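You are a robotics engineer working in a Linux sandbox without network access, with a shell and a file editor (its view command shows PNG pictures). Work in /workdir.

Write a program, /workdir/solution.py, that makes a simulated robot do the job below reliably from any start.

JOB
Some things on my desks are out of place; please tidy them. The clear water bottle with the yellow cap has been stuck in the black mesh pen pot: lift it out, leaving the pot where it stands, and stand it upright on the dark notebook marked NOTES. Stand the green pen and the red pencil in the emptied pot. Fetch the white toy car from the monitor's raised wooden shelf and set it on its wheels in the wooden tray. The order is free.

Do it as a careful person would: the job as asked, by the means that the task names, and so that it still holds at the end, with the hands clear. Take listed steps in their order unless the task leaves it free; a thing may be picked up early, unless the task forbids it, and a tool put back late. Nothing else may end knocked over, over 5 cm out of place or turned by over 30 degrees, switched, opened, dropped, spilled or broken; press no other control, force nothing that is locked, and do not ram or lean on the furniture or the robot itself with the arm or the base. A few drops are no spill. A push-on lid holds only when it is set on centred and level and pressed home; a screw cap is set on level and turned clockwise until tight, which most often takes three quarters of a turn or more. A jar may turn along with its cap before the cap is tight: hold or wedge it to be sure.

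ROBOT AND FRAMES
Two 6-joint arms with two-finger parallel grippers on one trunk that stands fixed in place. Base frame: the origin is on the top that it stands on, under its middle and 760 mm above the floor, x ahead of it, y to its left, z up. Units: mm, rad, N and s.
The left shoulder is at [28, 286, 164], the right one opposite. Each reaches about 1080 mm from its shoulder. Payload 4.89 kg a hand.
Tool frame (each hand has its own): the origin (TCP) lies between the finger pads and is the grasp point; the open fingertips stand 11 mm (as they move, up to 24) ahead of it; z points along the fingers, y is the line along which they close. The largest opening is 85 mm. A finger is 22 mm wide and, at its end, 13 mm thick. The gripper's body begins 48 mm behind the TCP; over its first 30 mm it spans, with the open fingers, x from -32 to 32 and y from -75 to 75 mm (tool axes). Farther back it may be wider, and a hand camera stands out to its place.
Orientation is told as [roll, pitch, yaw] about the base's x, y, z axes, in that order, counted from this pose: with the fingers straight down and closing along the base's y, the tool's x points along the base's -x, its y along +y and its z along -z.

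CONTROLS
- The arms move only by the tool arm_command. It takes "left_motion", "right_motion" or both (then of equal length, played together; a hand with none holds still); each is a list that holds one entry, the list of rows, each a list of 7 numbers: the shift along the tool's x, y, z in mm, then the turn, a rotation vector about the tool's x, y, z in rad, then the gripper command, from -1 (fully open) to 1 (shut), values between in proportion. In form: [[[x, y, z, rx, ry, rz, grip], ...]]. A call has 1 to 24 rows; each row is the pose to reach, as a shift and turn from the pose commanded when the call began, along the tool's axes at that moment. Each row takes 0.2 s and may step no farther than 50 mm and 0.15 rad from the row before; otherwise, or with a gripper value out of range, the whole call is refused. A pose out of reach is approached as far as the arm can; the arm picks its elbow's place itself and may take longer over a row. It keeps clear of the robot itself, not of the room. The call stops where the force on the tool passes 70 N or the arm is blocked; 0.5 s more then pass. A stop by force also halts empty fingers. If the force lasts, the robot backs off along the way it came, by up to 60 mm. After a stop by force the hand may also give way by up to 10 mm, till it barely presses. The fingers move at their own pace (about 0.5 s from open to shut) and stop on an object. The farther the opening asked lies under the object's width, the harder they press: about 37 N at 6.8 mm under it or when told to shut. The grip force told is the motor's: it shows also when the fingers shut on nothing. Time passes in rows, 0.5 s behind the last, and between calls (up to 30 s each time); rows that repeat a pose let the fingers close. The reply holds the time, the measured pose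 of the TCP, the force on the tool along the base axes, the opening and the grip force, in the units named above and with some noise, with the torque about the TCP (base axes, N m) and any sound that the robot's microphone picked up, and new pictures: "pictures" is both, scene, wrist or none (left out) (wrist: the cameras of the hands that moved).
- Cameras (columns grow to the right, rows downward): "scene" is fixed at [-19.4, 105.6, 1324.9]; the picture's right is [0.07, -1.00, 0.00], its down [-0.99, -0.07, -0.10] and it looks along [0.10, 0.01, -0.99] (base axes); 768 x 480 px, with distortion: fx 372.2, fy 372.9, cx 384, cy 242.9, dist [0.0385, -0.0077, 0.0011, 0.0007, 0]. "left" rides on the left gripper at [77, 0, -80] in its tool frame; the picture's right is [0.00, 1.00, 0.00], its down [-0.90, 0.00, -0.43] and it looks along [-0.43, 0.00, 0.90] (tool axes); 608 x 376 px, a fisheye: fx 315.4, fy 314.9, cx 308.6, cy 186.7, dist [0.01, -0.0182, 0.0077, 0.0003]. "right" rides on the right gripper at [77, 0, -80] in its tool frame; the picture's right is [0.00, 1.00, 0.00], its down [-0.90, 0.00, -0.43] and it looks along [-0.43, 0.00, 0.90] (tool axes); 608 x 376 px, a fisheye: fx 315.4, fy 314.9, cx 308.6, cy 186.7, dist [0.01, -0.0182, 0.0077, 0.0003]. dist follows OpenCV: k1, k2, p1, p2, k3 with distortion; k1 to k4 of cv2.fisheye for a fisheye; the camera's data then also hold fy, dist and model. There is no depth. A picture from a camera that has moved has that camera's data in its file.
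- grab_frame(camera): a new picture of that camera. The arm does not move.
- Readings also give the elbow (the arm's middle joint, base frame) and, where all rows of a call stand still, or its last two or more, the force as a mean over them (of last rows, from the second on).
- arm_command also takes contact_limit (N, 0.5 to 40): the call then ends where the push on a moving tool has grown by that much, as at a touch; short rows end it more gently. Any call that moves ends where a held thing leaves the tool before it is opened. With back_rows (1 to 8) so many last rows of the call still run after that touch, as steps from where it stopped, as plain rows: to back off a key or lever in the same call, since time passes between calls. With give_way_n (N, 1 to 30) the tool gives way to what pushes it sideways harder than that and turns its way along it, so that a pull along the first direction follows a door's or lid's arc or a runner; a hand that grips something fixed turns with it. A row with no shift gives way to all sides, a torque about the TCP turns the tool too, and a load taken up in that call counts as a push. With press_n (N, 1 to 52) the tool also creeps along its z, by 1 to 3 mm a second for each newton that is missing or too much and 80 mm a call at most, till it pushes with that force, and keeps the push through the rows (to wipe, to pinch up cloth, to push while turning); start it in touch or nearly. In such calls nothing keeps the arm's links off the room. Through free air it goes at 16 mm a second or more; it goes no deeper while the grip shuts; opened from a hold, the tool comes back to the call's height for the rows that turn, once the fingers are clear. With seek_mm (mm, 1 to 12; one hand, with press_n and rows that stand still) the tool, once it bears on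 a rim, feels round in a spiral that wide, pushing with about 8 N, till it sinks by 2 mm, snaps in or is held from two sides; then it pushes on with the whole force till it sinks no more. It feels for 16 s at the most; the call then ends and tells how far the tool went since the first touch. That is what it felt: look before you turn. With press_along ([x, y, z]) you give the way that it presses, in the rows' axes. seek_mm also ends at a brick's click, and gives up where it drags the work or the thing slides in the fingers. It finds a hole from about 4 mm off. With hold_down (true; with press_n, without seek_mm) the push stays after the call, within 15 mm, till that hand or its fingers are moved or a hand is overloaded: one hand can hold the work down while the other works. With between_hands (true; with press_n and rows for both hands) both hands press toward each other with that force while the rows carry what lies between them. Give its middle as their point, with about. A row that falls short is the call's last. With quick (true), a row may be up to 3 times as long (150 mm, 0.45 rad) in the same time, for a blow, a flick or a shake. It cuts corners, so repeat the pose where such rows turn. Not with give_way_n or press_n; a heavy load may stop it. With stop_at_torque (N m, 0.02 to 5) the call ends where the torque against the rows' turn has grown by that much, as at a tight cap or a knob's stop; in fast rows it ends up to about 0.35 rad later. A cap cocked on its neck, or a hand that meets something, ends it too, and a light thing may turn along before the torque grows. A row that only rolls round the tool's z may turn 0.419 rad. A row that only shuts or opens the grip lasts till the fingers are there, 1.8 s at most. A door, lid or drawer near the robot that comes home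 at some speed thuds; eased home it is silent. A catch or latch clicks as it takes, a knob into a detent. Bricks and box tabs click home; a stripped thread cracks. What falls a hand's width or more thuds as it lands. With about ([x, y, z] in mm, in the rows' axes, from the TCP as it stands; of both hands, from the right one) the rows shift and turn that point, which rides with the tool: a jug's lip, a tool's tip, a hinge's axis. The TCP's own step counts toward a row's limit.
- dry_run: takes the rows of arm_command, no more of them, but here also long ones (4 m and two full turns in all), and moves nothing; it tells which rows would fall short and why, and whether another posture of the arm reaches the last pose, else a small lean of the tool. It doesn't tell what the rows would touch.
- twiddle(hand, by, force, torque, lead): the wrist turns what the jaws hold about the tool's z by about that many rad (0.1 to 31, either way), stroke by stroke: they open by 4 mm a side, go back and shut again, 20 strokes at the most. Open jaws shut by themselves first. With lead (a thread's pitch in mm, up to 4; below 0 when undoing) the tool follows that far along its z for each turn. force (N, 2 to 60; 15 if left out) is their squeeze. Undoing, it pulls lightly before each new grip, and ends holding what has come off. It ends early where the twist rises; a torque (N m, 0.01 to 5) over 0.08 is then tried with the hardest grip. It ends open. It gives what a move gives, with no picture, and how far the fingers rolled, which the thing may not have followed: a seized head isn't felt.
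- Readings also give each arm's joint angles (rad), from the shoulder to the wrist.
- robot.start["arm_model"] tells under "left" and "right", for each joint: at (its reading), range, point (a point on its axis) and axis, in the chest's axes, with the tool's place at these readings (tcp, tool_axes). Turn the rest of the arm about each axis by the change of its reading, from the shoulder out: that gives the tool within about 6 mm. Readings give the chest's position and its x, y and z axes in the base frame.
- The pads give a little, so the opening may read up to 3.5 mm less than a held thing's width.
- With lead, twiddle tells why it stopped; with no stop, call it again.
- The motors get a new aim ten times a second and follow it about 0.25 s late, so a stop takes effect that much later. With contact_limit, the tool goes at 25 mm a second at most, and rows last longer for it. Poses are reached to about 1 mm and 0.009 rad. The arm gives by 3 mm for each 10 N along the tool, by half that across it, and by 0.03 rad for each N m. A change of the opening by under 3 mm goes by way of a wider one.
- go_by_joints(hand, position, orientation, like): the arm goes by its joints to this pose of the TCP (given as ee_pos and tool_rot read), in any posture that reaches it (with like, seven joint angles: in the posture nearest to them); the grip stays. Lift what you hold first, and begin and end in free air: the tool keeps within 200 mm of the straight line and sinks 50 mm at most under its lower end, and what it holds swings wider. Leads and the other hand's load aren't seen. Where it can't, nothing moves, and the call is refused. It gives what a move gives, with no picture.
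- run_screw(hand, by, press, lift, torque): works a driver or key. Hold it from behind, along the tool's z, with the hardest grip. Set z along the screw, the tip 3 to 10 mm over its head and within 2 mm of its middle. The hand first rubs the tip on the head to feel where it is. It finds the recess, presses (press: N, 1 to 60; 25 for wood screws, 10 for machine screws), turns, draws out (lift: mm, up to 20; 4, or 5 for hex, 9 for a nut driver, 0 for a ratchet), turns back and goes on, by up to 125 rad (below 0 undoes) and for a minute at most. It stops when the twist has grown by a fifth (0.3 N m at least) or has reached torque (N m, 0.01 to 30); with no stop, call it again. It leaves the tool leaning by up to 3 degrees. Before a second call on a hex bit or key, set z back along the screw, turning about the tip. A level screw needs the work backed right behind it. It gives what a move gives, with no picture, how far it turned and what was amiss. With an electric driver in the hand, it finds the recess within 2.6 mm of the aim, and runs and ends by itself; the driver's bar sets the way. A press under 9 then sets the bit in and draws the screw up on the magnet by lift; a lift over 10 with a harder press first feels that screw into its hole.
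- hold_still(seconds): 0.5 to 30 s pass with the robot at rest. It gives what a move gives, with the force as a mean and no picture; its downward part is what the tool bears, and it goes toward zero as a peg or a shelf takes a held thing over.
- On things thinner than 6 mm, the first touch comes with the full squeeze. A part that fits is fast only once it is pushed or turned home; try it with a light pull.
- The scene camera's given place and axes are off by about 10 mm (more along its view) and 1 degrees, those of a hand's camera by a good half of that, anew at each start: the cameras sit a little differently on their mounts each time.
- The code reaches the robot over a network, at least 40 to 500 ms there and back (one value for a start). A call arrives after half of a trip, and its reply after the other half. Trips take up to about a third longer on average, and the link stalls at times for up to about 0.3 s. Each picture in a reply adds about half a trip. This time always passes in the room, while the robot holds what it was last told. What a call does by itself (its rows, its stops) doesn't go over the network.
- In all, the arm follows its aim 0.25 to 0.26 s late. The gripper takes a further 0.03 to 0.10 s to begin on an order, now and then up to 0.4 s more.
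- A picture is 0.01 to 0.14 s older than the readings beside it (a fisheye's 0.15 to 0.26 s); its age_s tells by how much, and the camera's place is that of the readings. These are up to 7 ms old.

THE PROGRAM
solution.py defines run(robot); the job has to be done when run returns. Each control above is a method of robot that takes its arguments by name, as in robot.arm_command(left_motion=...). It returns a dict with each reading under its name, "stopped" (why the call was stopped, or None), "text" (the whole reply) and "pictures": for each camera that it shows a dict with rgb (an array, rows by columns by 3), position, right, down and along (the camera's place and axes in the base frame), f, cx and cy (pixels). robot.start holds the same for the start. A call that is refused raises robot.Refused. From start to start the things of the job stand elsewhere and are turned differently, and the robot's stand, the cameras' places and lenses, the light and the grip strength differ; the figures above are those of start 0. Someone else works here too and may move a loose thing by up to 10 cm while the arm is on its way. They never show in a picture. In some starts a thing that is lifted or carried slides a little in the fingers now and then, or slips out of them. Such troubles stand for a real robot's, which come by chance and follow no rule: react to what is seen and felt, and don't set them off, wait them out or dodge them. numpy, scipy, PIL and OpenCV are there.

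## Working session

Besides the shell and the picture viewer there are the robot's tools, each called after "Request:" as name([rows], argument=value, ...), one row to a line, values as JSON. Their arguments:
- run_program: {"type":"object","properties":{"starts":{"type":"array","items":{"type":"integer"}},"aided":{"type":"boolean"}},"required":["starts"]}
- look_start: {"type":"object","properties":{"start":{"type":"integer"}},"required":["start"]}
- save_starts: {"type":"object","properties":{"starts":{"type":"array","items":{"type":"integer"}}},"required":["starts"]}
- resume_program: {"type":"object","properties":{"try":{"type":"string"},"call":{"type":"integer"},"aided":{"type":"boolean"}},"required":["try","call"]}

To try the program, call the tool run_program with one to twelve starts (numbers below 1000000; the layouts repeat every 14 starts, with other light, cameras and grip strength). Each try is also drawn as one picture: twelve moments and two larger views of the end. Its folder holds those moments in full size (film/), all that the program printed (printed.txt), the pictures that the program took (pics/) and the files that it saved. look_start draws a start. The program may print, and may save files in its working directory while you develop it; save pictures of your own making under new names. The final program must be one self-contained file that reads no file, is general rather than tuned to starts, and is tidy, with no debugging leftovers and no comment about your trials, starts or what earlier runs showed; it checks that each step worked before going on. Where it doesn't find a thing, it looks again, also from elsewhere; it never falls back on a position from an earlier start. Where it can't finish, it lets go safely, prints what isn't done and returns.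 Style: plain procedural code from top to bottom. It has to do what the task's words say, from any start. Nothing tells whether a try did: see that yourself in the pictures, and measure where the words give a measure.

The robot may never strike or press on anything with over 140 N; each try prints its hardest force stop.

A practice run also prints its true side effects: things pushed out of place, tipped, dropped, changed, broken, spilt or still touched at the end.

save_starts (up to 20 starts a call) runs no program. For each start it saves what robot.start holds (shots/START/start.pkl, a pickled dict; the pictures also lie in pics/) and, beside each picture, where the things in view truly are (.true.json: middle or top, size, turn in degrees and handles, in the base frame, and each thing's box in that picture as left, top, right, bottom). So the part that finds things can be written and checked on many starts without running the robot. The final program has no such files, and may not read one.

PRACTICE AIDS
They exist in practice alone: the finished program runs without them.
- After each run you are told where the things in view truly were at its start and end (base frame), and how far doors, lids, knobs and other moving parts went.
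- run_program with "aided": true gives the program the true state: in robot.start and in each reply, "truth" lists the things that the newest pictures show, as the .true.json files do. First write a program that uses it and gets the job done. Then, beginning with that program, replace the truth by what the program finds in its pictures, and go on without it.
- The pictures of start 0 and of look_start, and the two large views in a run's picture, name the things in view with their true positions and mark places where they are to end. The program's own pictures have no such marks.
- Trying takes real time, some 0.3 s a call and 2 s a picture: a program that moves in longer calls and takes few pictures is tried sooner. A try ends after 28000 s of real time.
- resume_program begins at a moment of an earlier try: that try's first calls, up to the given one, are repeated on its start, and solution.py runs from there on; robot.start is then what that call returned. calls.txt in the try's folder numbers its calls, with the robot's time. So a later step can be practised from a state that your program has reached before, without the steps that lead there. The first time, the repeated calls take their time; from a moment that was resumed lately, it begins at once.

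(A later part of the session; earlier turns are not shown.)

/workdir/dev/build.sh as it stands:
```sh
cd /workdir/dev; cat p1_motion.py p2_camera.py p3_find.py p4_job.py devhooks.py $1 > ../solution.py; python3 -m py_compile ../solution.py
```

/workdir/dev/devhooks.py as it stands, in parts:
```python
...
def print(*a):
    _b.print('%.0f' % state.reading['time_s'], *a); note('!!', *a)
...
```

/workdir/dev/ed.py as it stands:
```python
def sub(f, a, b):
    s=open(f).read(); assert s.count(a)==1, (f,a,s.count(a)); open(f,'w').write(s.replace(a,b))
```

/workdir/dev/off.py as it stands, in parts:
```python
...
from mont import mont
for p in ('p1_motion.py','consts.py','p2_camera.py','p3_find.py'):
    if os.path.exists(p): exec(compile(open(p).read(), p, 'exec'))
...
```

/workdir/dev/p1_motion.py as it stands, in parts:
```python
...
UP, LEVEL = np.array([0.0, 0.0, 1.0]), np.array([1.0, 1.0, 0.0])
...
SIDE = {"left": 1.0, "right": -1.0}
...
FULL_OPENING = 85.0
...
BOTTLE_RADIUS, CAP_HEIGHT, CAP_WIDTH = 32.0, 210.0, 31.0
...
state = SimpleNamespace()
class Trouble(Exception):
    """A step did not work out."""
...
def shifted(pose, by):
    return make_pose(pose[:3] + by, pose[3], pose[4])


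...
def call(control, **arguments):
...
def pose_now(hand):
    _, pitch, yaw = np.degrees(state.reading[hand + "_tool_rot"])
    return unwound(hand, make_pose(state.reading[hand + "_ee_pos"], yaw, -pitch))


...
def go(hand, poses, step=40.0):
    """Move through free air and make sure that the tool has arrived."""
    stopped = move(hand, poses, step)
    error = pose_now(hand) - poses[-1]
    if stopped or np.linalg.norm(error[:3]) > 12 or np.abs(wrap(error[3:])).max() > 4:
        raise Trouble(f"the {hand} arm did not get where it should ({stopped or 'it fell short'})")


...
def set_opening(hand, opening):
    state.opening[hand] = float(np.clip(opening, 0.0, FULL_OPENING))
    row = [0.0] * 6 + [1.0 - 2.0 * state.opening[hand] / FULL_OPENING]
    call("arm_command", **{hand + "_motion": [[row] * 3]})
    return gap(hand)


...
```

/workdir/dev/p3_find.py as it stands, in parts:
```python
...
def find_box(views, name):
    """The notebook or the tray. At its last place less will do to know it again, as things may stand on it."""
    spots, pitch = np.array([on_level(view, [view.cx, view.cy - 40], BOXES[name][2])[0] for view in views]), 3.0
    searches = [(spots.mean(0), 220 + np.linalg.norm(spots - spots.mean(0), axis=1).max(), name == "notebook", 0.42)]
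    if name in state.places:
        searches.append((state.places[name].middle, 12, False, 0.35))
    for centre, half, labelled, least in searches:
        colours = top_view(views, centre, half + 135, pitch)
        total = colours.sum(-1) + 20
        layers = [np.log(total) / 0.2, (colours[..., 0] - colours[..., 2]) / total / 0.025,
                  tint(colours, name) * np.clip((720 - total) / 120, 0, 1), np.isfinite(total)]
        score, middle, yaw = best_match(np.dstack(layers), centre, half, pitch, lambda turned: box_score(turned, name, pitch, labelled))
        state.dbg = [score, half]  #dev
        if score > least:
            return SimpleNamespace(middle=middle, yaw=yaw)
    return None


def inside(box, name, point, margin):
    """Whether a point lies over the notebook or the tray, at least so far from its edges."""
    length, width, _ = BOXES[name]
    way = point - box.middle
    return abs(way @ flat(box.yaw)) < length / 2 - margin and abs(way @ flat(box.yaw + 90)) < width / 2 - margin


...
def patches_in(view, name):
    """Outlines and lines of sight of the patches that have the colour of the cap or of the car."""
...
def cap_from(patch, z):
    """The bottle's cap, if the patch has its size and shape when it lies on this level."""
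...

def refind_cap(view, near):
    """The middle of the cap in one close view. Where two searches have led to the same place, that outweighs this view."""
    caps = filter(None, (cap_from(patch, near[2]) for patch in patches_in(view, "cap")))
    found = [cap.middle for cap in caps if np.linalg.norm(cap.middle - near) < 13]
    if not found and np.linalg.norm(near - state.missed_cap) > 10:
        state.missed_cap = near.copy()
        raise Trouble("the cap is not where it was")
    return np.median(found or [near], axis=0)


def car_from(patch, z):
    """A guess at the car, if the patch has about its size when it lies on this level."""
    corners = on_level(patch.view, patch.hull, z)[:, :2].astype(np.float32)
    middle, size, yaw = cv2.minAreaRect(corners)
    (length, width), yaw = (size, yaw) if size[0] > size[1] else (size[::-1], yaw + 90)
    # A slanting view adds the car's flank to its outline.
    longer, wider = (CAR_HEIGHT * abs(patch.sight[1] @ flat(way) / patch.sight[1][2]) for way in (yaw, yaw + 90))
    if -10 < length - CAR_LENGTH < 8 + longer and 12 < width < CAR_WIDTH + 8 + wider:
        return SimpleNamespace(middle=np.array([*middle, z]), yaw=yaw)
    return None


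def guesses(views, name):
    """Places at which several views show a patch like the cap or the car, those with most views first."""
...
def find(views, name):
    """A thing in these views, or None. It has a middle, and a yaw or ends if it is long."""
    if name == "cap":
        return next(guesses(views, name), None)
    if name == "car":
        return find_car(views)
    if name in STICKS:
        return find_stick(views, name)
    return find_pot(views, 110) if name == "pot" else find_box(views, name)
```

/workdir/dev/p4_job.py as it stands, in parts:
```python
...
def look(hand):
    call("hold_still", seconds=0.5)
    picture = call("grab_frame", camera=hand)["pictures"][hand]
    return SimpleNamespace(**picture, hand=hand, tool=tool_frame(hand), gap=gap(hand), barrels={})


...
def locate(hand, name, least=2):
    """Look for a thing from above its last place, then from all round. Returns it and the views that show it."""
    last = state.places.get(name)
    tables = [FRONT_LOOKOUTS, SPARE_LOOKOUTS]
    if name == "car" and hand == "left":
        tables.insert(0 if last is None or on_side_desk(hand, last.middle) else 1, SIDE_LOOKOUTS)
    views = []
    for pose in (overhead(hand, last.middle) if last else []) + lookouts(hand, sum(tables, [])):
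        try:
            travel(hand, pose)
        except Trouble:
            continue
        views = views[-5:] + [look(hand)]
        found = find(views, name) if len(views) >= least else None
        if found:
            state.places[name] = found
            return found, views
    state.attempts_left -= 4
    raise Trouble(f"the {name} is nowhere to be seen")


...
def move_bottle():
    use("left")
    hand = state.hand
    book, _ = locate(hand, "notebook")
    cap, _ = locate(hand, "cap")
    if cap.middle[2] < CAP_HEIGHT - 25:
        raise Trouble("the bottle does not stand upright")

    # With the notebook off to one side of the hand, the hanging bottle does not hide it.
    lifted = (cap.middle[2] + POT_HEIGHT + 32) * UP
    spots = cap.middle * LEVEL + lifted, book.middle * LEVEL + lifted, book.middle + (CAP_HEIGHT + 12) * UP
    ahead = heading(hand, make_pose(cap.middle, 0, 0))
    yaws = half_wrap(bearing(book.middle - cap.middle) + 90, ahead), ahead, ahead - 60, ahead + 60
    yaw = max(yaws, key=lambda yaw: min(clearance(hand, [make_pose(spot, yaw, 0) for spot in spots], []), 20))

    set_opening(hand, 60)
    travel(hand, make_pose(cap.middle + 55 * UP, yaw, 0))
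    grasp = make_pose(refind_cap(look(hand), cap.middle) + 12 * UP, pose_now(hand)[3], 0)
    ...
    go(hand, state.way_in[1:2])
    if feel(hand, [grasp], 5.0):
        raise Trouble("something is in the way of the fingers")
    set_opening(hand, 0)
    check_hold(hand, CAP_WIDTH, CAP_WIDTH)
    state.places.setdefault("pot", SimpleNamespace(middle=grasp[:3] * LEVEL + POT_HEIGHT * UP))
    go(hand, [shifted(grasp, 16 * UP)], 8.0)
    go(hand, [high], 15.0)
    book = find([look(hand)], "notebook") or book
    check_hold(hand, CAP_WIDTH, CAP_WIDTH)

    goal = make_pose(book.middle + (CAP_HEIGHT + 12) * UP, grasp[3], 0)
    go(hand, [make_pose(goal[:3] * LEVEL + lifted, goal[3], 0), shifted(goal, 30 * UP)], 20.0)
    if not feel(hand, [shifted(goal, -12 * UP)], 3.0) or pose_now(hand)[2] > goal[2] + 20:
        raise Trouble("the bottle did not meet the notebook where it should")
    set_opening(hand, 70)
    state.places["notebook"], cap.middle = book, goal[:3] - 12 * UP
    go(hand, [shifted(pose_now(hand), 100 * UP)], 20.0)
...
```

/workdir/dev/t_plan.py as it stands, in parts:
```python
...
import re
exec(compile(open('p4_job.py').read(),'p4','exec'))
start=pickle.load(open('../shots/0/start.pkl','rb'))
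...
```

```bash
cd /workdir/dev; cat > /tmp/e.py <<'E'
import sys; sys.path.insert(0,'/workdir/dev')
from ed import sub
sub('p3_find.py','''            return SimpleNamespace(middle=middle, yaw=yaw)
    return None
''','''            return SimpleNamespace(middle=middle, yaw=yaw, score=score)
    return None
''')
s=open('p3_find.py').read()
a=s.index('def refind_cap('); b=s.index('def car_from(')
s=s[:a]+'''def cap_near(views, near):
    """The cap, if any of the views shows it near this point."""
    caps = filter(None, (cap_from(patch, near[2]) for view in views for patch in patches_in(view, "cap")))
    found = [cap.middle for cap in caps if np.linalg.norm(cap.middle - near) < 13]
    return SimpleNamespace(middle=np.median(found, axis=0)) if found else None


def refind_cap(view, near):
    """The middle of the cap in one close view. Where two searches have led to the same place, that outweighs this view."""
    cap = cap_near([view], near)
    if not cap and np.linalg.norm(near - state.missed_cap) > 10:
        state.missed_cap = near.copy()
        raise Trouble("the cap is not where it was")
    return cap.middle if cap else near


'''+s[b:]
open('p3_find.py','w').write(s)
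sub('p3_find.py','''        return next(guesses(views, name), None)
''','''        return next(guesses(views, name), None) or (cap_near(views, state.places[name].middle) if name in state.places else None)
''')
sub('p4_job.py','''    views = []
    for pose in (overhead''','''    # Open fingers hide less.
    views, state.opening[hand] = [], FULL_OPENING
    for pose in (overhead''')
sub('p4_job.py','''        raise Trouble("the bottle does not stand upright")
''','''        raise Trouble("the bottle does not stand upright")
    if inside(book, "notebook", cap.middle, BOTTLE_RADIUS):
        return
''')
sub('p4_job.py','''    book = find([look(hand)], "notebook") or book
''','''    again = find([look(hand)], "notebook")
    book = again if again and again.score > 0.58 else book
''')
E
python3 /tmp/e.py; cd ../runs; for s in 116 117; do echo == $s; cut -c1-170 033_start$s/log.txt | sed 's/stopped in row \([0-9]*\) (left hand): the force on the tool changed by as muc/touch/' | awk '$1>112 && $1<215' | grep -v "find_pot\|notebook\|find pot\|barrel\|leaning"; done
```

```text
== 116
119 215.1 find car 33-34 None 
122 221.1 find car 33-35 [-104.   999.5  164.4] err [-1.   2.5 -2.6] yaw 3 (4.0) roll 0.0 (tilt 0) 0.58 
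123 230.5 set_opening 80.0 80.4 [-36.5 776.  401.3 104.7  15.2]
132 243.8 fit_car 3 [-103.1  996.9  166.8] err [-0.1 -0.1 -0.2] yaw 5 (4.0) roll 0.0 (tilt 0) 0.82 [0.82 0.43 0.49 0.21 0.51 0.43]
132 243.8 fit_car 1 [-102.3  997.3  163.7] err [ 0.7  0.3 -3.3] yaw 7 (4.0) roll 0.0 (tilt 0) 0.79 [0.79 0.45 0.41 0.54 0.39 0.43]
133 251.2 stop touch [-108.0, 995.1, 172.7] [0.1, 0.7, 1.4]
135 254.1 set_opening 0 26.9 [-108.3  995.2  182.3  215.8  -42. ]
143 278.7 stop touch [481.3, 111.9, 42.5] [0.1, -0.1, 1.8]
145 281.3 set_opening 28.2 27.9 [481.1 111.7  44.  -45.1 -42.1]
152 292.1 find car 39-40 [473.2  89.1  17.3] err [ 1.2 -1.9 -0.7] yaw 130 (130.0) roll 0.0 (tilt 0) 0.81 
152 292.1 find tray 39-40 [479.7 110.5  45. ] err [-0.3  0.5 22. ] yaw 90 (90.0) 0.77
164 312.3 find pen 43-44 [113.3 218.1   5. ] err [ 1.3 -0.9  0. ] (9.0, 51.0) 
165 312.3 plan_into_pot left pen [138. 188.  27. -50. -25.] -30 9.0 -35
166 317.9 set_opening 28.0 27.9 [103.2 152.8 319.9 -35.  -10.1]
170 326.6 stop touch [136.9, 187.6, 26.3] [-0.1, 0.1, 0.9]
172 329.2 set_opening 0 9.3 [137.1 187.7  27.1 -50.7 -25.1]
181 342.8 hanging_stick [91.7 -0.  69.1] 26 planned [90.7 -0.  66.5] truth (76, [136.0, 276.0], 'est foot z', array([338.4,  54.2, 136.1]))
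184 353.4 stop touch [347.3, 49.3, 117.2] [-0.1, -0.3, 0.4]
185 355.0 set_opening 16.3 16.7 [347.2  49.5 117.3 -29.8  50.3]
207 387.4 find pencil 54-55 [ 113.2 -104.4    4. ] err [-6.8  6.6  0. ] (24.0, 13.0) 
208 387.4 plan_into_pot left pencil [ 133. -126.   27.  -47.  -35.] -30 24.0 -37
209 393.6 set_opening 28.0 28.4 [  69.4 -153.3  319.7  -69.3  -10.2]
214 403.9 set_opening 0 7.5 [ 135.5 -125.8   26.1  -47.7  -34.8]
== 117
113 193.4 find car 31-32 None 
116 198.0 find car 31-33 [-104.3  951.8  163.3] err [-1.3  4.8 -3.7] yaw 4 (4.0) roll 0.0 (tilt 0) 0.60 
117 206.5 set_opening 80.0 80.3 [-33.5 777.2 398.6 105.2  14.9]
126 218.7 fit_car 3 [-103.3  947.8  167. ] err [-0.3  0.8 -0. ] yaw 6 (4.0) roll 0.0 (tilt 0) 0.81 [0.81 0.41 0.51 0.22 0.5  0.45]
126 218.7 fit_car 1 [-101.5  948.   162.1] err [ 1.5  1.  -4.9] yaw 7 (4.0) roll 0.0 (tilt 0) 0.78 [0.78 0.44 0.39 0.45 0.4  0.42]
127 226.0 stop touch [-106.3, 944.1, 172.8] [0.2, -0.5, 0.6]
129 228.7 set_opening 0 27.1 [-106.5  944.3  182.3  217.7  -41.9]
135 247.8 SOUND thud
136 248.7 stop stopped in row 2 (left hand): the held thing left the tool; the comman [480.0, 62.5, 141.6] [-0.5, -0.7, 0.3]
136 248.7 !! car into the tray: the left arm did not get where it should (stopped in row 2 (left hand): the held thing left the tool; the commanded pose is now the measur
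137 250.2 set_opening 25.1 24.9 [480.   62.5 141.6   0.  -41.8]
144 259.3 find tray 37-38 [481.6  63.6  45. ] err [ 1.6  3.6 22. ] yaw 90 (90.0) 0.83
150 267.3 find car 39-40 [498.   25.3  16.6] err [ 1.  -0.7 -1.4] yaw 117 (117.0) roll 0.0 (tilt 0) 0.83 
151 267.3 reach_from_above [496.  29.  29. 117. -25.] 55.0 False -58
152 271.9 set_opening 55.0 54.7 [479.1  -2.1 318.  -26.7 -10. ]
159 283.1 fit_car 2 [497.8  26.1  17. ] err [ 0.8  0.1 -1. ] yaw 116 (117.0) roll 0.0 (tilt 0) 0.87 [0.87 0.54 0.38 0.28 0.36 0.45]
159 283.1 fit_car 1 [497.3  26.5  16. ] err [ 0.3  0.5 -2. ] yaw 116 (117.0) roll 0.0 (tilt 0) 0.81 [0.81 0.68 0.49 0.62 0.49 0.69]
160 288.3 stop touch [496.9, 29.1, 28.9] [-0.4, 0.3, 1.1]
162 291.0 set_opening 0 26.8 [497.9  29.5  37.4 116.9 -25.3]
167 302.6 stop touch [480.4, 64.7, 37.8] [-0.9, 0.2, 0.4]
169 305.1 set_opening 54.8 54.8 [480.5  64.6  38.5 134.6 -24.9]
177 319.7 find car 43-44 [484.4  61.8  15.6] err [ 1.4 -0.2 -2.4] yaw 135 (136.0) roll 0.0 (tilt 0) 0.84 
177 319.7 find tray 43-44 [477.4  59.9  45. ] err [ 2.4  2.9 22. ] yaw 87 (88.0) 0.82
189 336.8 find pen 47-48 [136.6  45.3   5. ] err [1.6 0.3 0. ] (51.0, 9.0) 
190 336.8 plan_into_pot left pen [137.  80.  27.  89. -15.] 60 51.0 -12
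191 340.8 set_opening 28.0 27.6 [101.8 -12.2 319.6 -57.8 -10. ]
196 353.6 stop touch [135.8, 81.1, 26.0] [0.1, -0.4, 0.7]
198 356.0 set_opening 0 12.0 [136.6  80.8  28.3  89.6 -15.2]
207 368.5 hanging_stick [96.5 -0.  48.2] 15 planned [96.5 -0.  48.2] truth (79, [135.0, 277.0], 'est foot z', array([341. , -15.2, 138.9]))
210 375.8 stop stopped in row 1 (left hand): the held thing left the tool; the comman [345.6, -5.6, 160.9] [-0.2, -0.4, 0.6]
210 375.8 !! pen into the pot: stopped in row 1 (left hand): the held thing left the tool; the commanded pose is now the measured one
211 377.3 set_opening 25.0 24.9 [345.6  -5.5 160.9  60.1  61.1]
```

```bash
cd /workdir/runs; grep -h "held thing left\|thud" 033_start10[67]/log.txt 033_start114/log.txt 022_start44/log.txt 023_start*/log.txt | grep -v "!!" | sed 's/stopped in row//; s/the held thing left the tool; the comman/slip/' | cut -c1-110; grep -h "hanging_stick\|set_opening 1[0-9]" 033_start109/log.txt | cut -c1-120; cd ../dev; cp p*.py bak/; cat > x2.py <<'E'

def run(robot):
    state.__dict__.update(robot=robot, reading=robot.start, hand="left", opening=dict.fromkeys(SIDE, 0.0), posts=[], places={})
    print(pose_now("left").round())
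    set_opening("left", 25); print(state.last['text'][-200:])
    call("hold_still", seconds=2); print(state.last['text'][-200:])
    go("left", [shifted(pose_now("left"), 100 * UP)], 20.0)
E
sh build.sh x2.py
```

```text
140 256.1 SOUND thud
141 257.0 stop  1 (left hand): slip [480.5, 61.2, 98.0] [0.9, -0.1, 0.0]
246 442.9 stop  7 (left hand): slip [220.2, -48.2, 201.1] [0.3, -0.1, -0.7]
132 255.4 SOUND thud
133 256.5 stop  2 (left hand): slip [533.4, 61.7, 139.8] [0.2, -0.3, -0.2]
206 396.8 stop  14 (left hand): the held thing left the tool; the comma [395.3, 0.8, 109.5] [-0.5, 0.0, -0.6]
167 314.5 stop  20 (left hand): the held thing left the tool; the comma [438.6, -19.7, 280.6] [-0.1, -0.4, -1.
172 270.4 stop  16 (left hand): slipded pose is now the [394.2, 3.8, 200.8] [1.1, 0.2, 0.1]
heard: thud
 16 (left hand): slipded pose is now the measured one
224 342.2 stop  8 (right hand): the held thing left the tool; the comma [160.1, 132.3, 211.7] [-0.3, -0.4, 0.8
336 504.3 stop  12 (left hand): the held thing left the tool; the comma [262.1, 31.5, 236.8] [-0.2, 0.3, 0.3]
336 504.3 SOUND thud
211 335.2 stop  7 (left hand): slip [143.2, -35.7, 203.0] [0.4, 0.8, 0.3]
175 300.3 hanging_stick [84.3 -0.  85.3] 35 planned [81.8 -0.  83.5] truth (76, [137.0, 277.0], 'est foot z', array([393
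179 311.3 set_opening 19.1 19.0 [399.7   0.3 122.9 -59.8  40.9]
218 366.1 hanging_stick [82.9 -0.  85.5] 35 planned [81.2 -0.  84.4] truth (76, [148.0, 317.0], 'est foot z', array([394
222 377.2 set_opening 13.6 13.7 [404.1   7.5 114.  -29.8  41. ]
```

Request:
resume_program(try="033_start109", call=175, aided=true)

```text
start 109: the program ran to its end; ended at 303 s after 3 calls; force stops 0; side effects: none; picture: runs/034_start109/film.png
truly, at the start (base frame, mm): water bottle middle [400.0, 0.0, 111.0], turned 0.0 degrees; notebook middle [440.0, -160.0, 7.0], turned -88.0 degrees; pen middle [260.0, -50.0, 5.0], turned 96.0 degrees; pen pot top [400.0, 0.0, 4.0], turned 0.0 degrees; pencil middle [152.0, -84.0, 4.0], turned 145.0 degrees; toy coupe middle [-53.0, 947.0, 167.0], turned 4.0 degrees; wooden tray top [530.0, 60.0, 6.0], turned 90.0 degrees; spray bottle trigger middle [563.0, -270.0, 225.0], turned to -0.0 degrees (shut 0.0, open 20.0); lid middle [400.0, 0.0, 214.0], turned 0.0 degrees; spray bottle middle [600.0, -270.0, 135.0], turned 0.0 degrees; power strip switch middle [652.0, 215.0, 40.0], turned to 12.0 degrees (shut -12.0, open 12.0); wooden tray middle [530.0, 60.0, 23.0], turned 90.0 degrees; pen pot middle [400.0, 0.0, 49.0], turned 0.0 degrees; capo jaw middle [526.0, -310.0, 6.0], turned to -0.0 degrees (shut 0.0, open 25.0); guitar capo middle [512.0, -312.0, 6.0], turned 100.0 degrees; water dish middle [590.0, -400.0, 20.0], turned 0.0 degrees
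truly, at the end (base frame, mm): water bottle middle [437.0, -157.0, 120.0], turned 1.0 degrees; notebook middle [440.0, -160.0, 7.0], turned -88.0 degrees; pen middle [404.0, -3.0, 62.0], turned 119.0 degrees; pencil middle [152.0, -84.0, 4.0], turned 145.0 degrees; toy coupe middle [522.0, 69.0, 18.0], turned 133.0 degrees; wooden tray top [530.0, 60.0, 6.0], turned 90.0 degrees; lid middle [437.0, -157.0, 223.0], turned 1.0 degrees; pen pot middle [400.0, 0.0, 49.0], turned 0.0 degrees; spray bottle trigger middle [563.0, -270.0, 225.0], turned to -0.0 degrees (shut 0.0, open 20.0); sponge middle [290.0, 90.0, 16.0]; toy car front wheel middle [506.0, 86.0, 11.0], turned to 14.0 degrees (shut 0.0, open 360.0); wooden tray middle [530.0, 60.0, 23.0], turned 90.0 degrees; toy car rear wheel middle [539.0, 52.0, 11.0], turned to 25.1 degrees (shut 0.0, open 360.0); spray bottle middle [600.0, -270.0, 135.0], turned 0.0 degrees; drive gain knob middle [316.0, -298.0, 43.0], turned to 135.0 degrees (shut 0.0, open 270.0)
truly, parts that move: spray bottle trigger turns from 0 (shut) to 20 (open) degrees: -0 at the start, -0 to -0 on the way, -0 at the end; power strip switch turns from -12 (shut) to 12 (open) degrees: 12 at the start, 12 to 12 on the way, 12 at the end; capo jaw turns from 0 (shut) to 25 (open) degrees: -0 at the start, -0 to -0 on the way, -0 at the end; drive tone knob turns from 0 (shut) to 270 (open) degrees: 135 at the start, 135 to 135 on the way, 135 at the end; tempo dial turns from 0 (shut) to 270 (open) degrees: 67.5 at the start, 67.5 to 67.5 on the way, 67.5 at the end; metronome switch turns from -12 (shut) to 12 (open) degrees: -12 at the start, -12 to -12 on the way, -12 at the end; drive gain knob turns from 0 (shut) to 270 (open) degrees: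 135 at the start, 135 to 135 on the way, 135 at the end; drive pedal footswitch slides from 0 (shut) to 2 (open) mm: -0 at the start, -0 to -0 on the way, -0 at the end
297 [398.   8. 258. -60.  41.]
298 ow: [54.4, -523.4, 575.5]
left joints allow a turn about the tool's z of: [2.443, -3.491]
chest position: [-0.1, 0.2, 164.1]
chest axes: [[1.0, 0.0, 0.0], [0.0, 1.0, 0.0], [0.0, 0.0, 1.0]]
heard: thud
301 ght_joint angles: [-1.705, 0.246, 0.0, 1.105, 1.351, 1.576, -0.22]
right_elbow: [54.4, -523.4, 575.5]
chest position: [-0.1, 0.2, 164.1]
chest axes: [[1.0, 0.0, 0.0], [0.0, 1.0, 0.0], [0.0, 0.0, 1.0]]
```

```bash
cd /workdir/dev; sh build.sh; python3 -m pyflakes ../solution.py 2>&1 | head
```

```text
python3.13: No module named pyflakes
```

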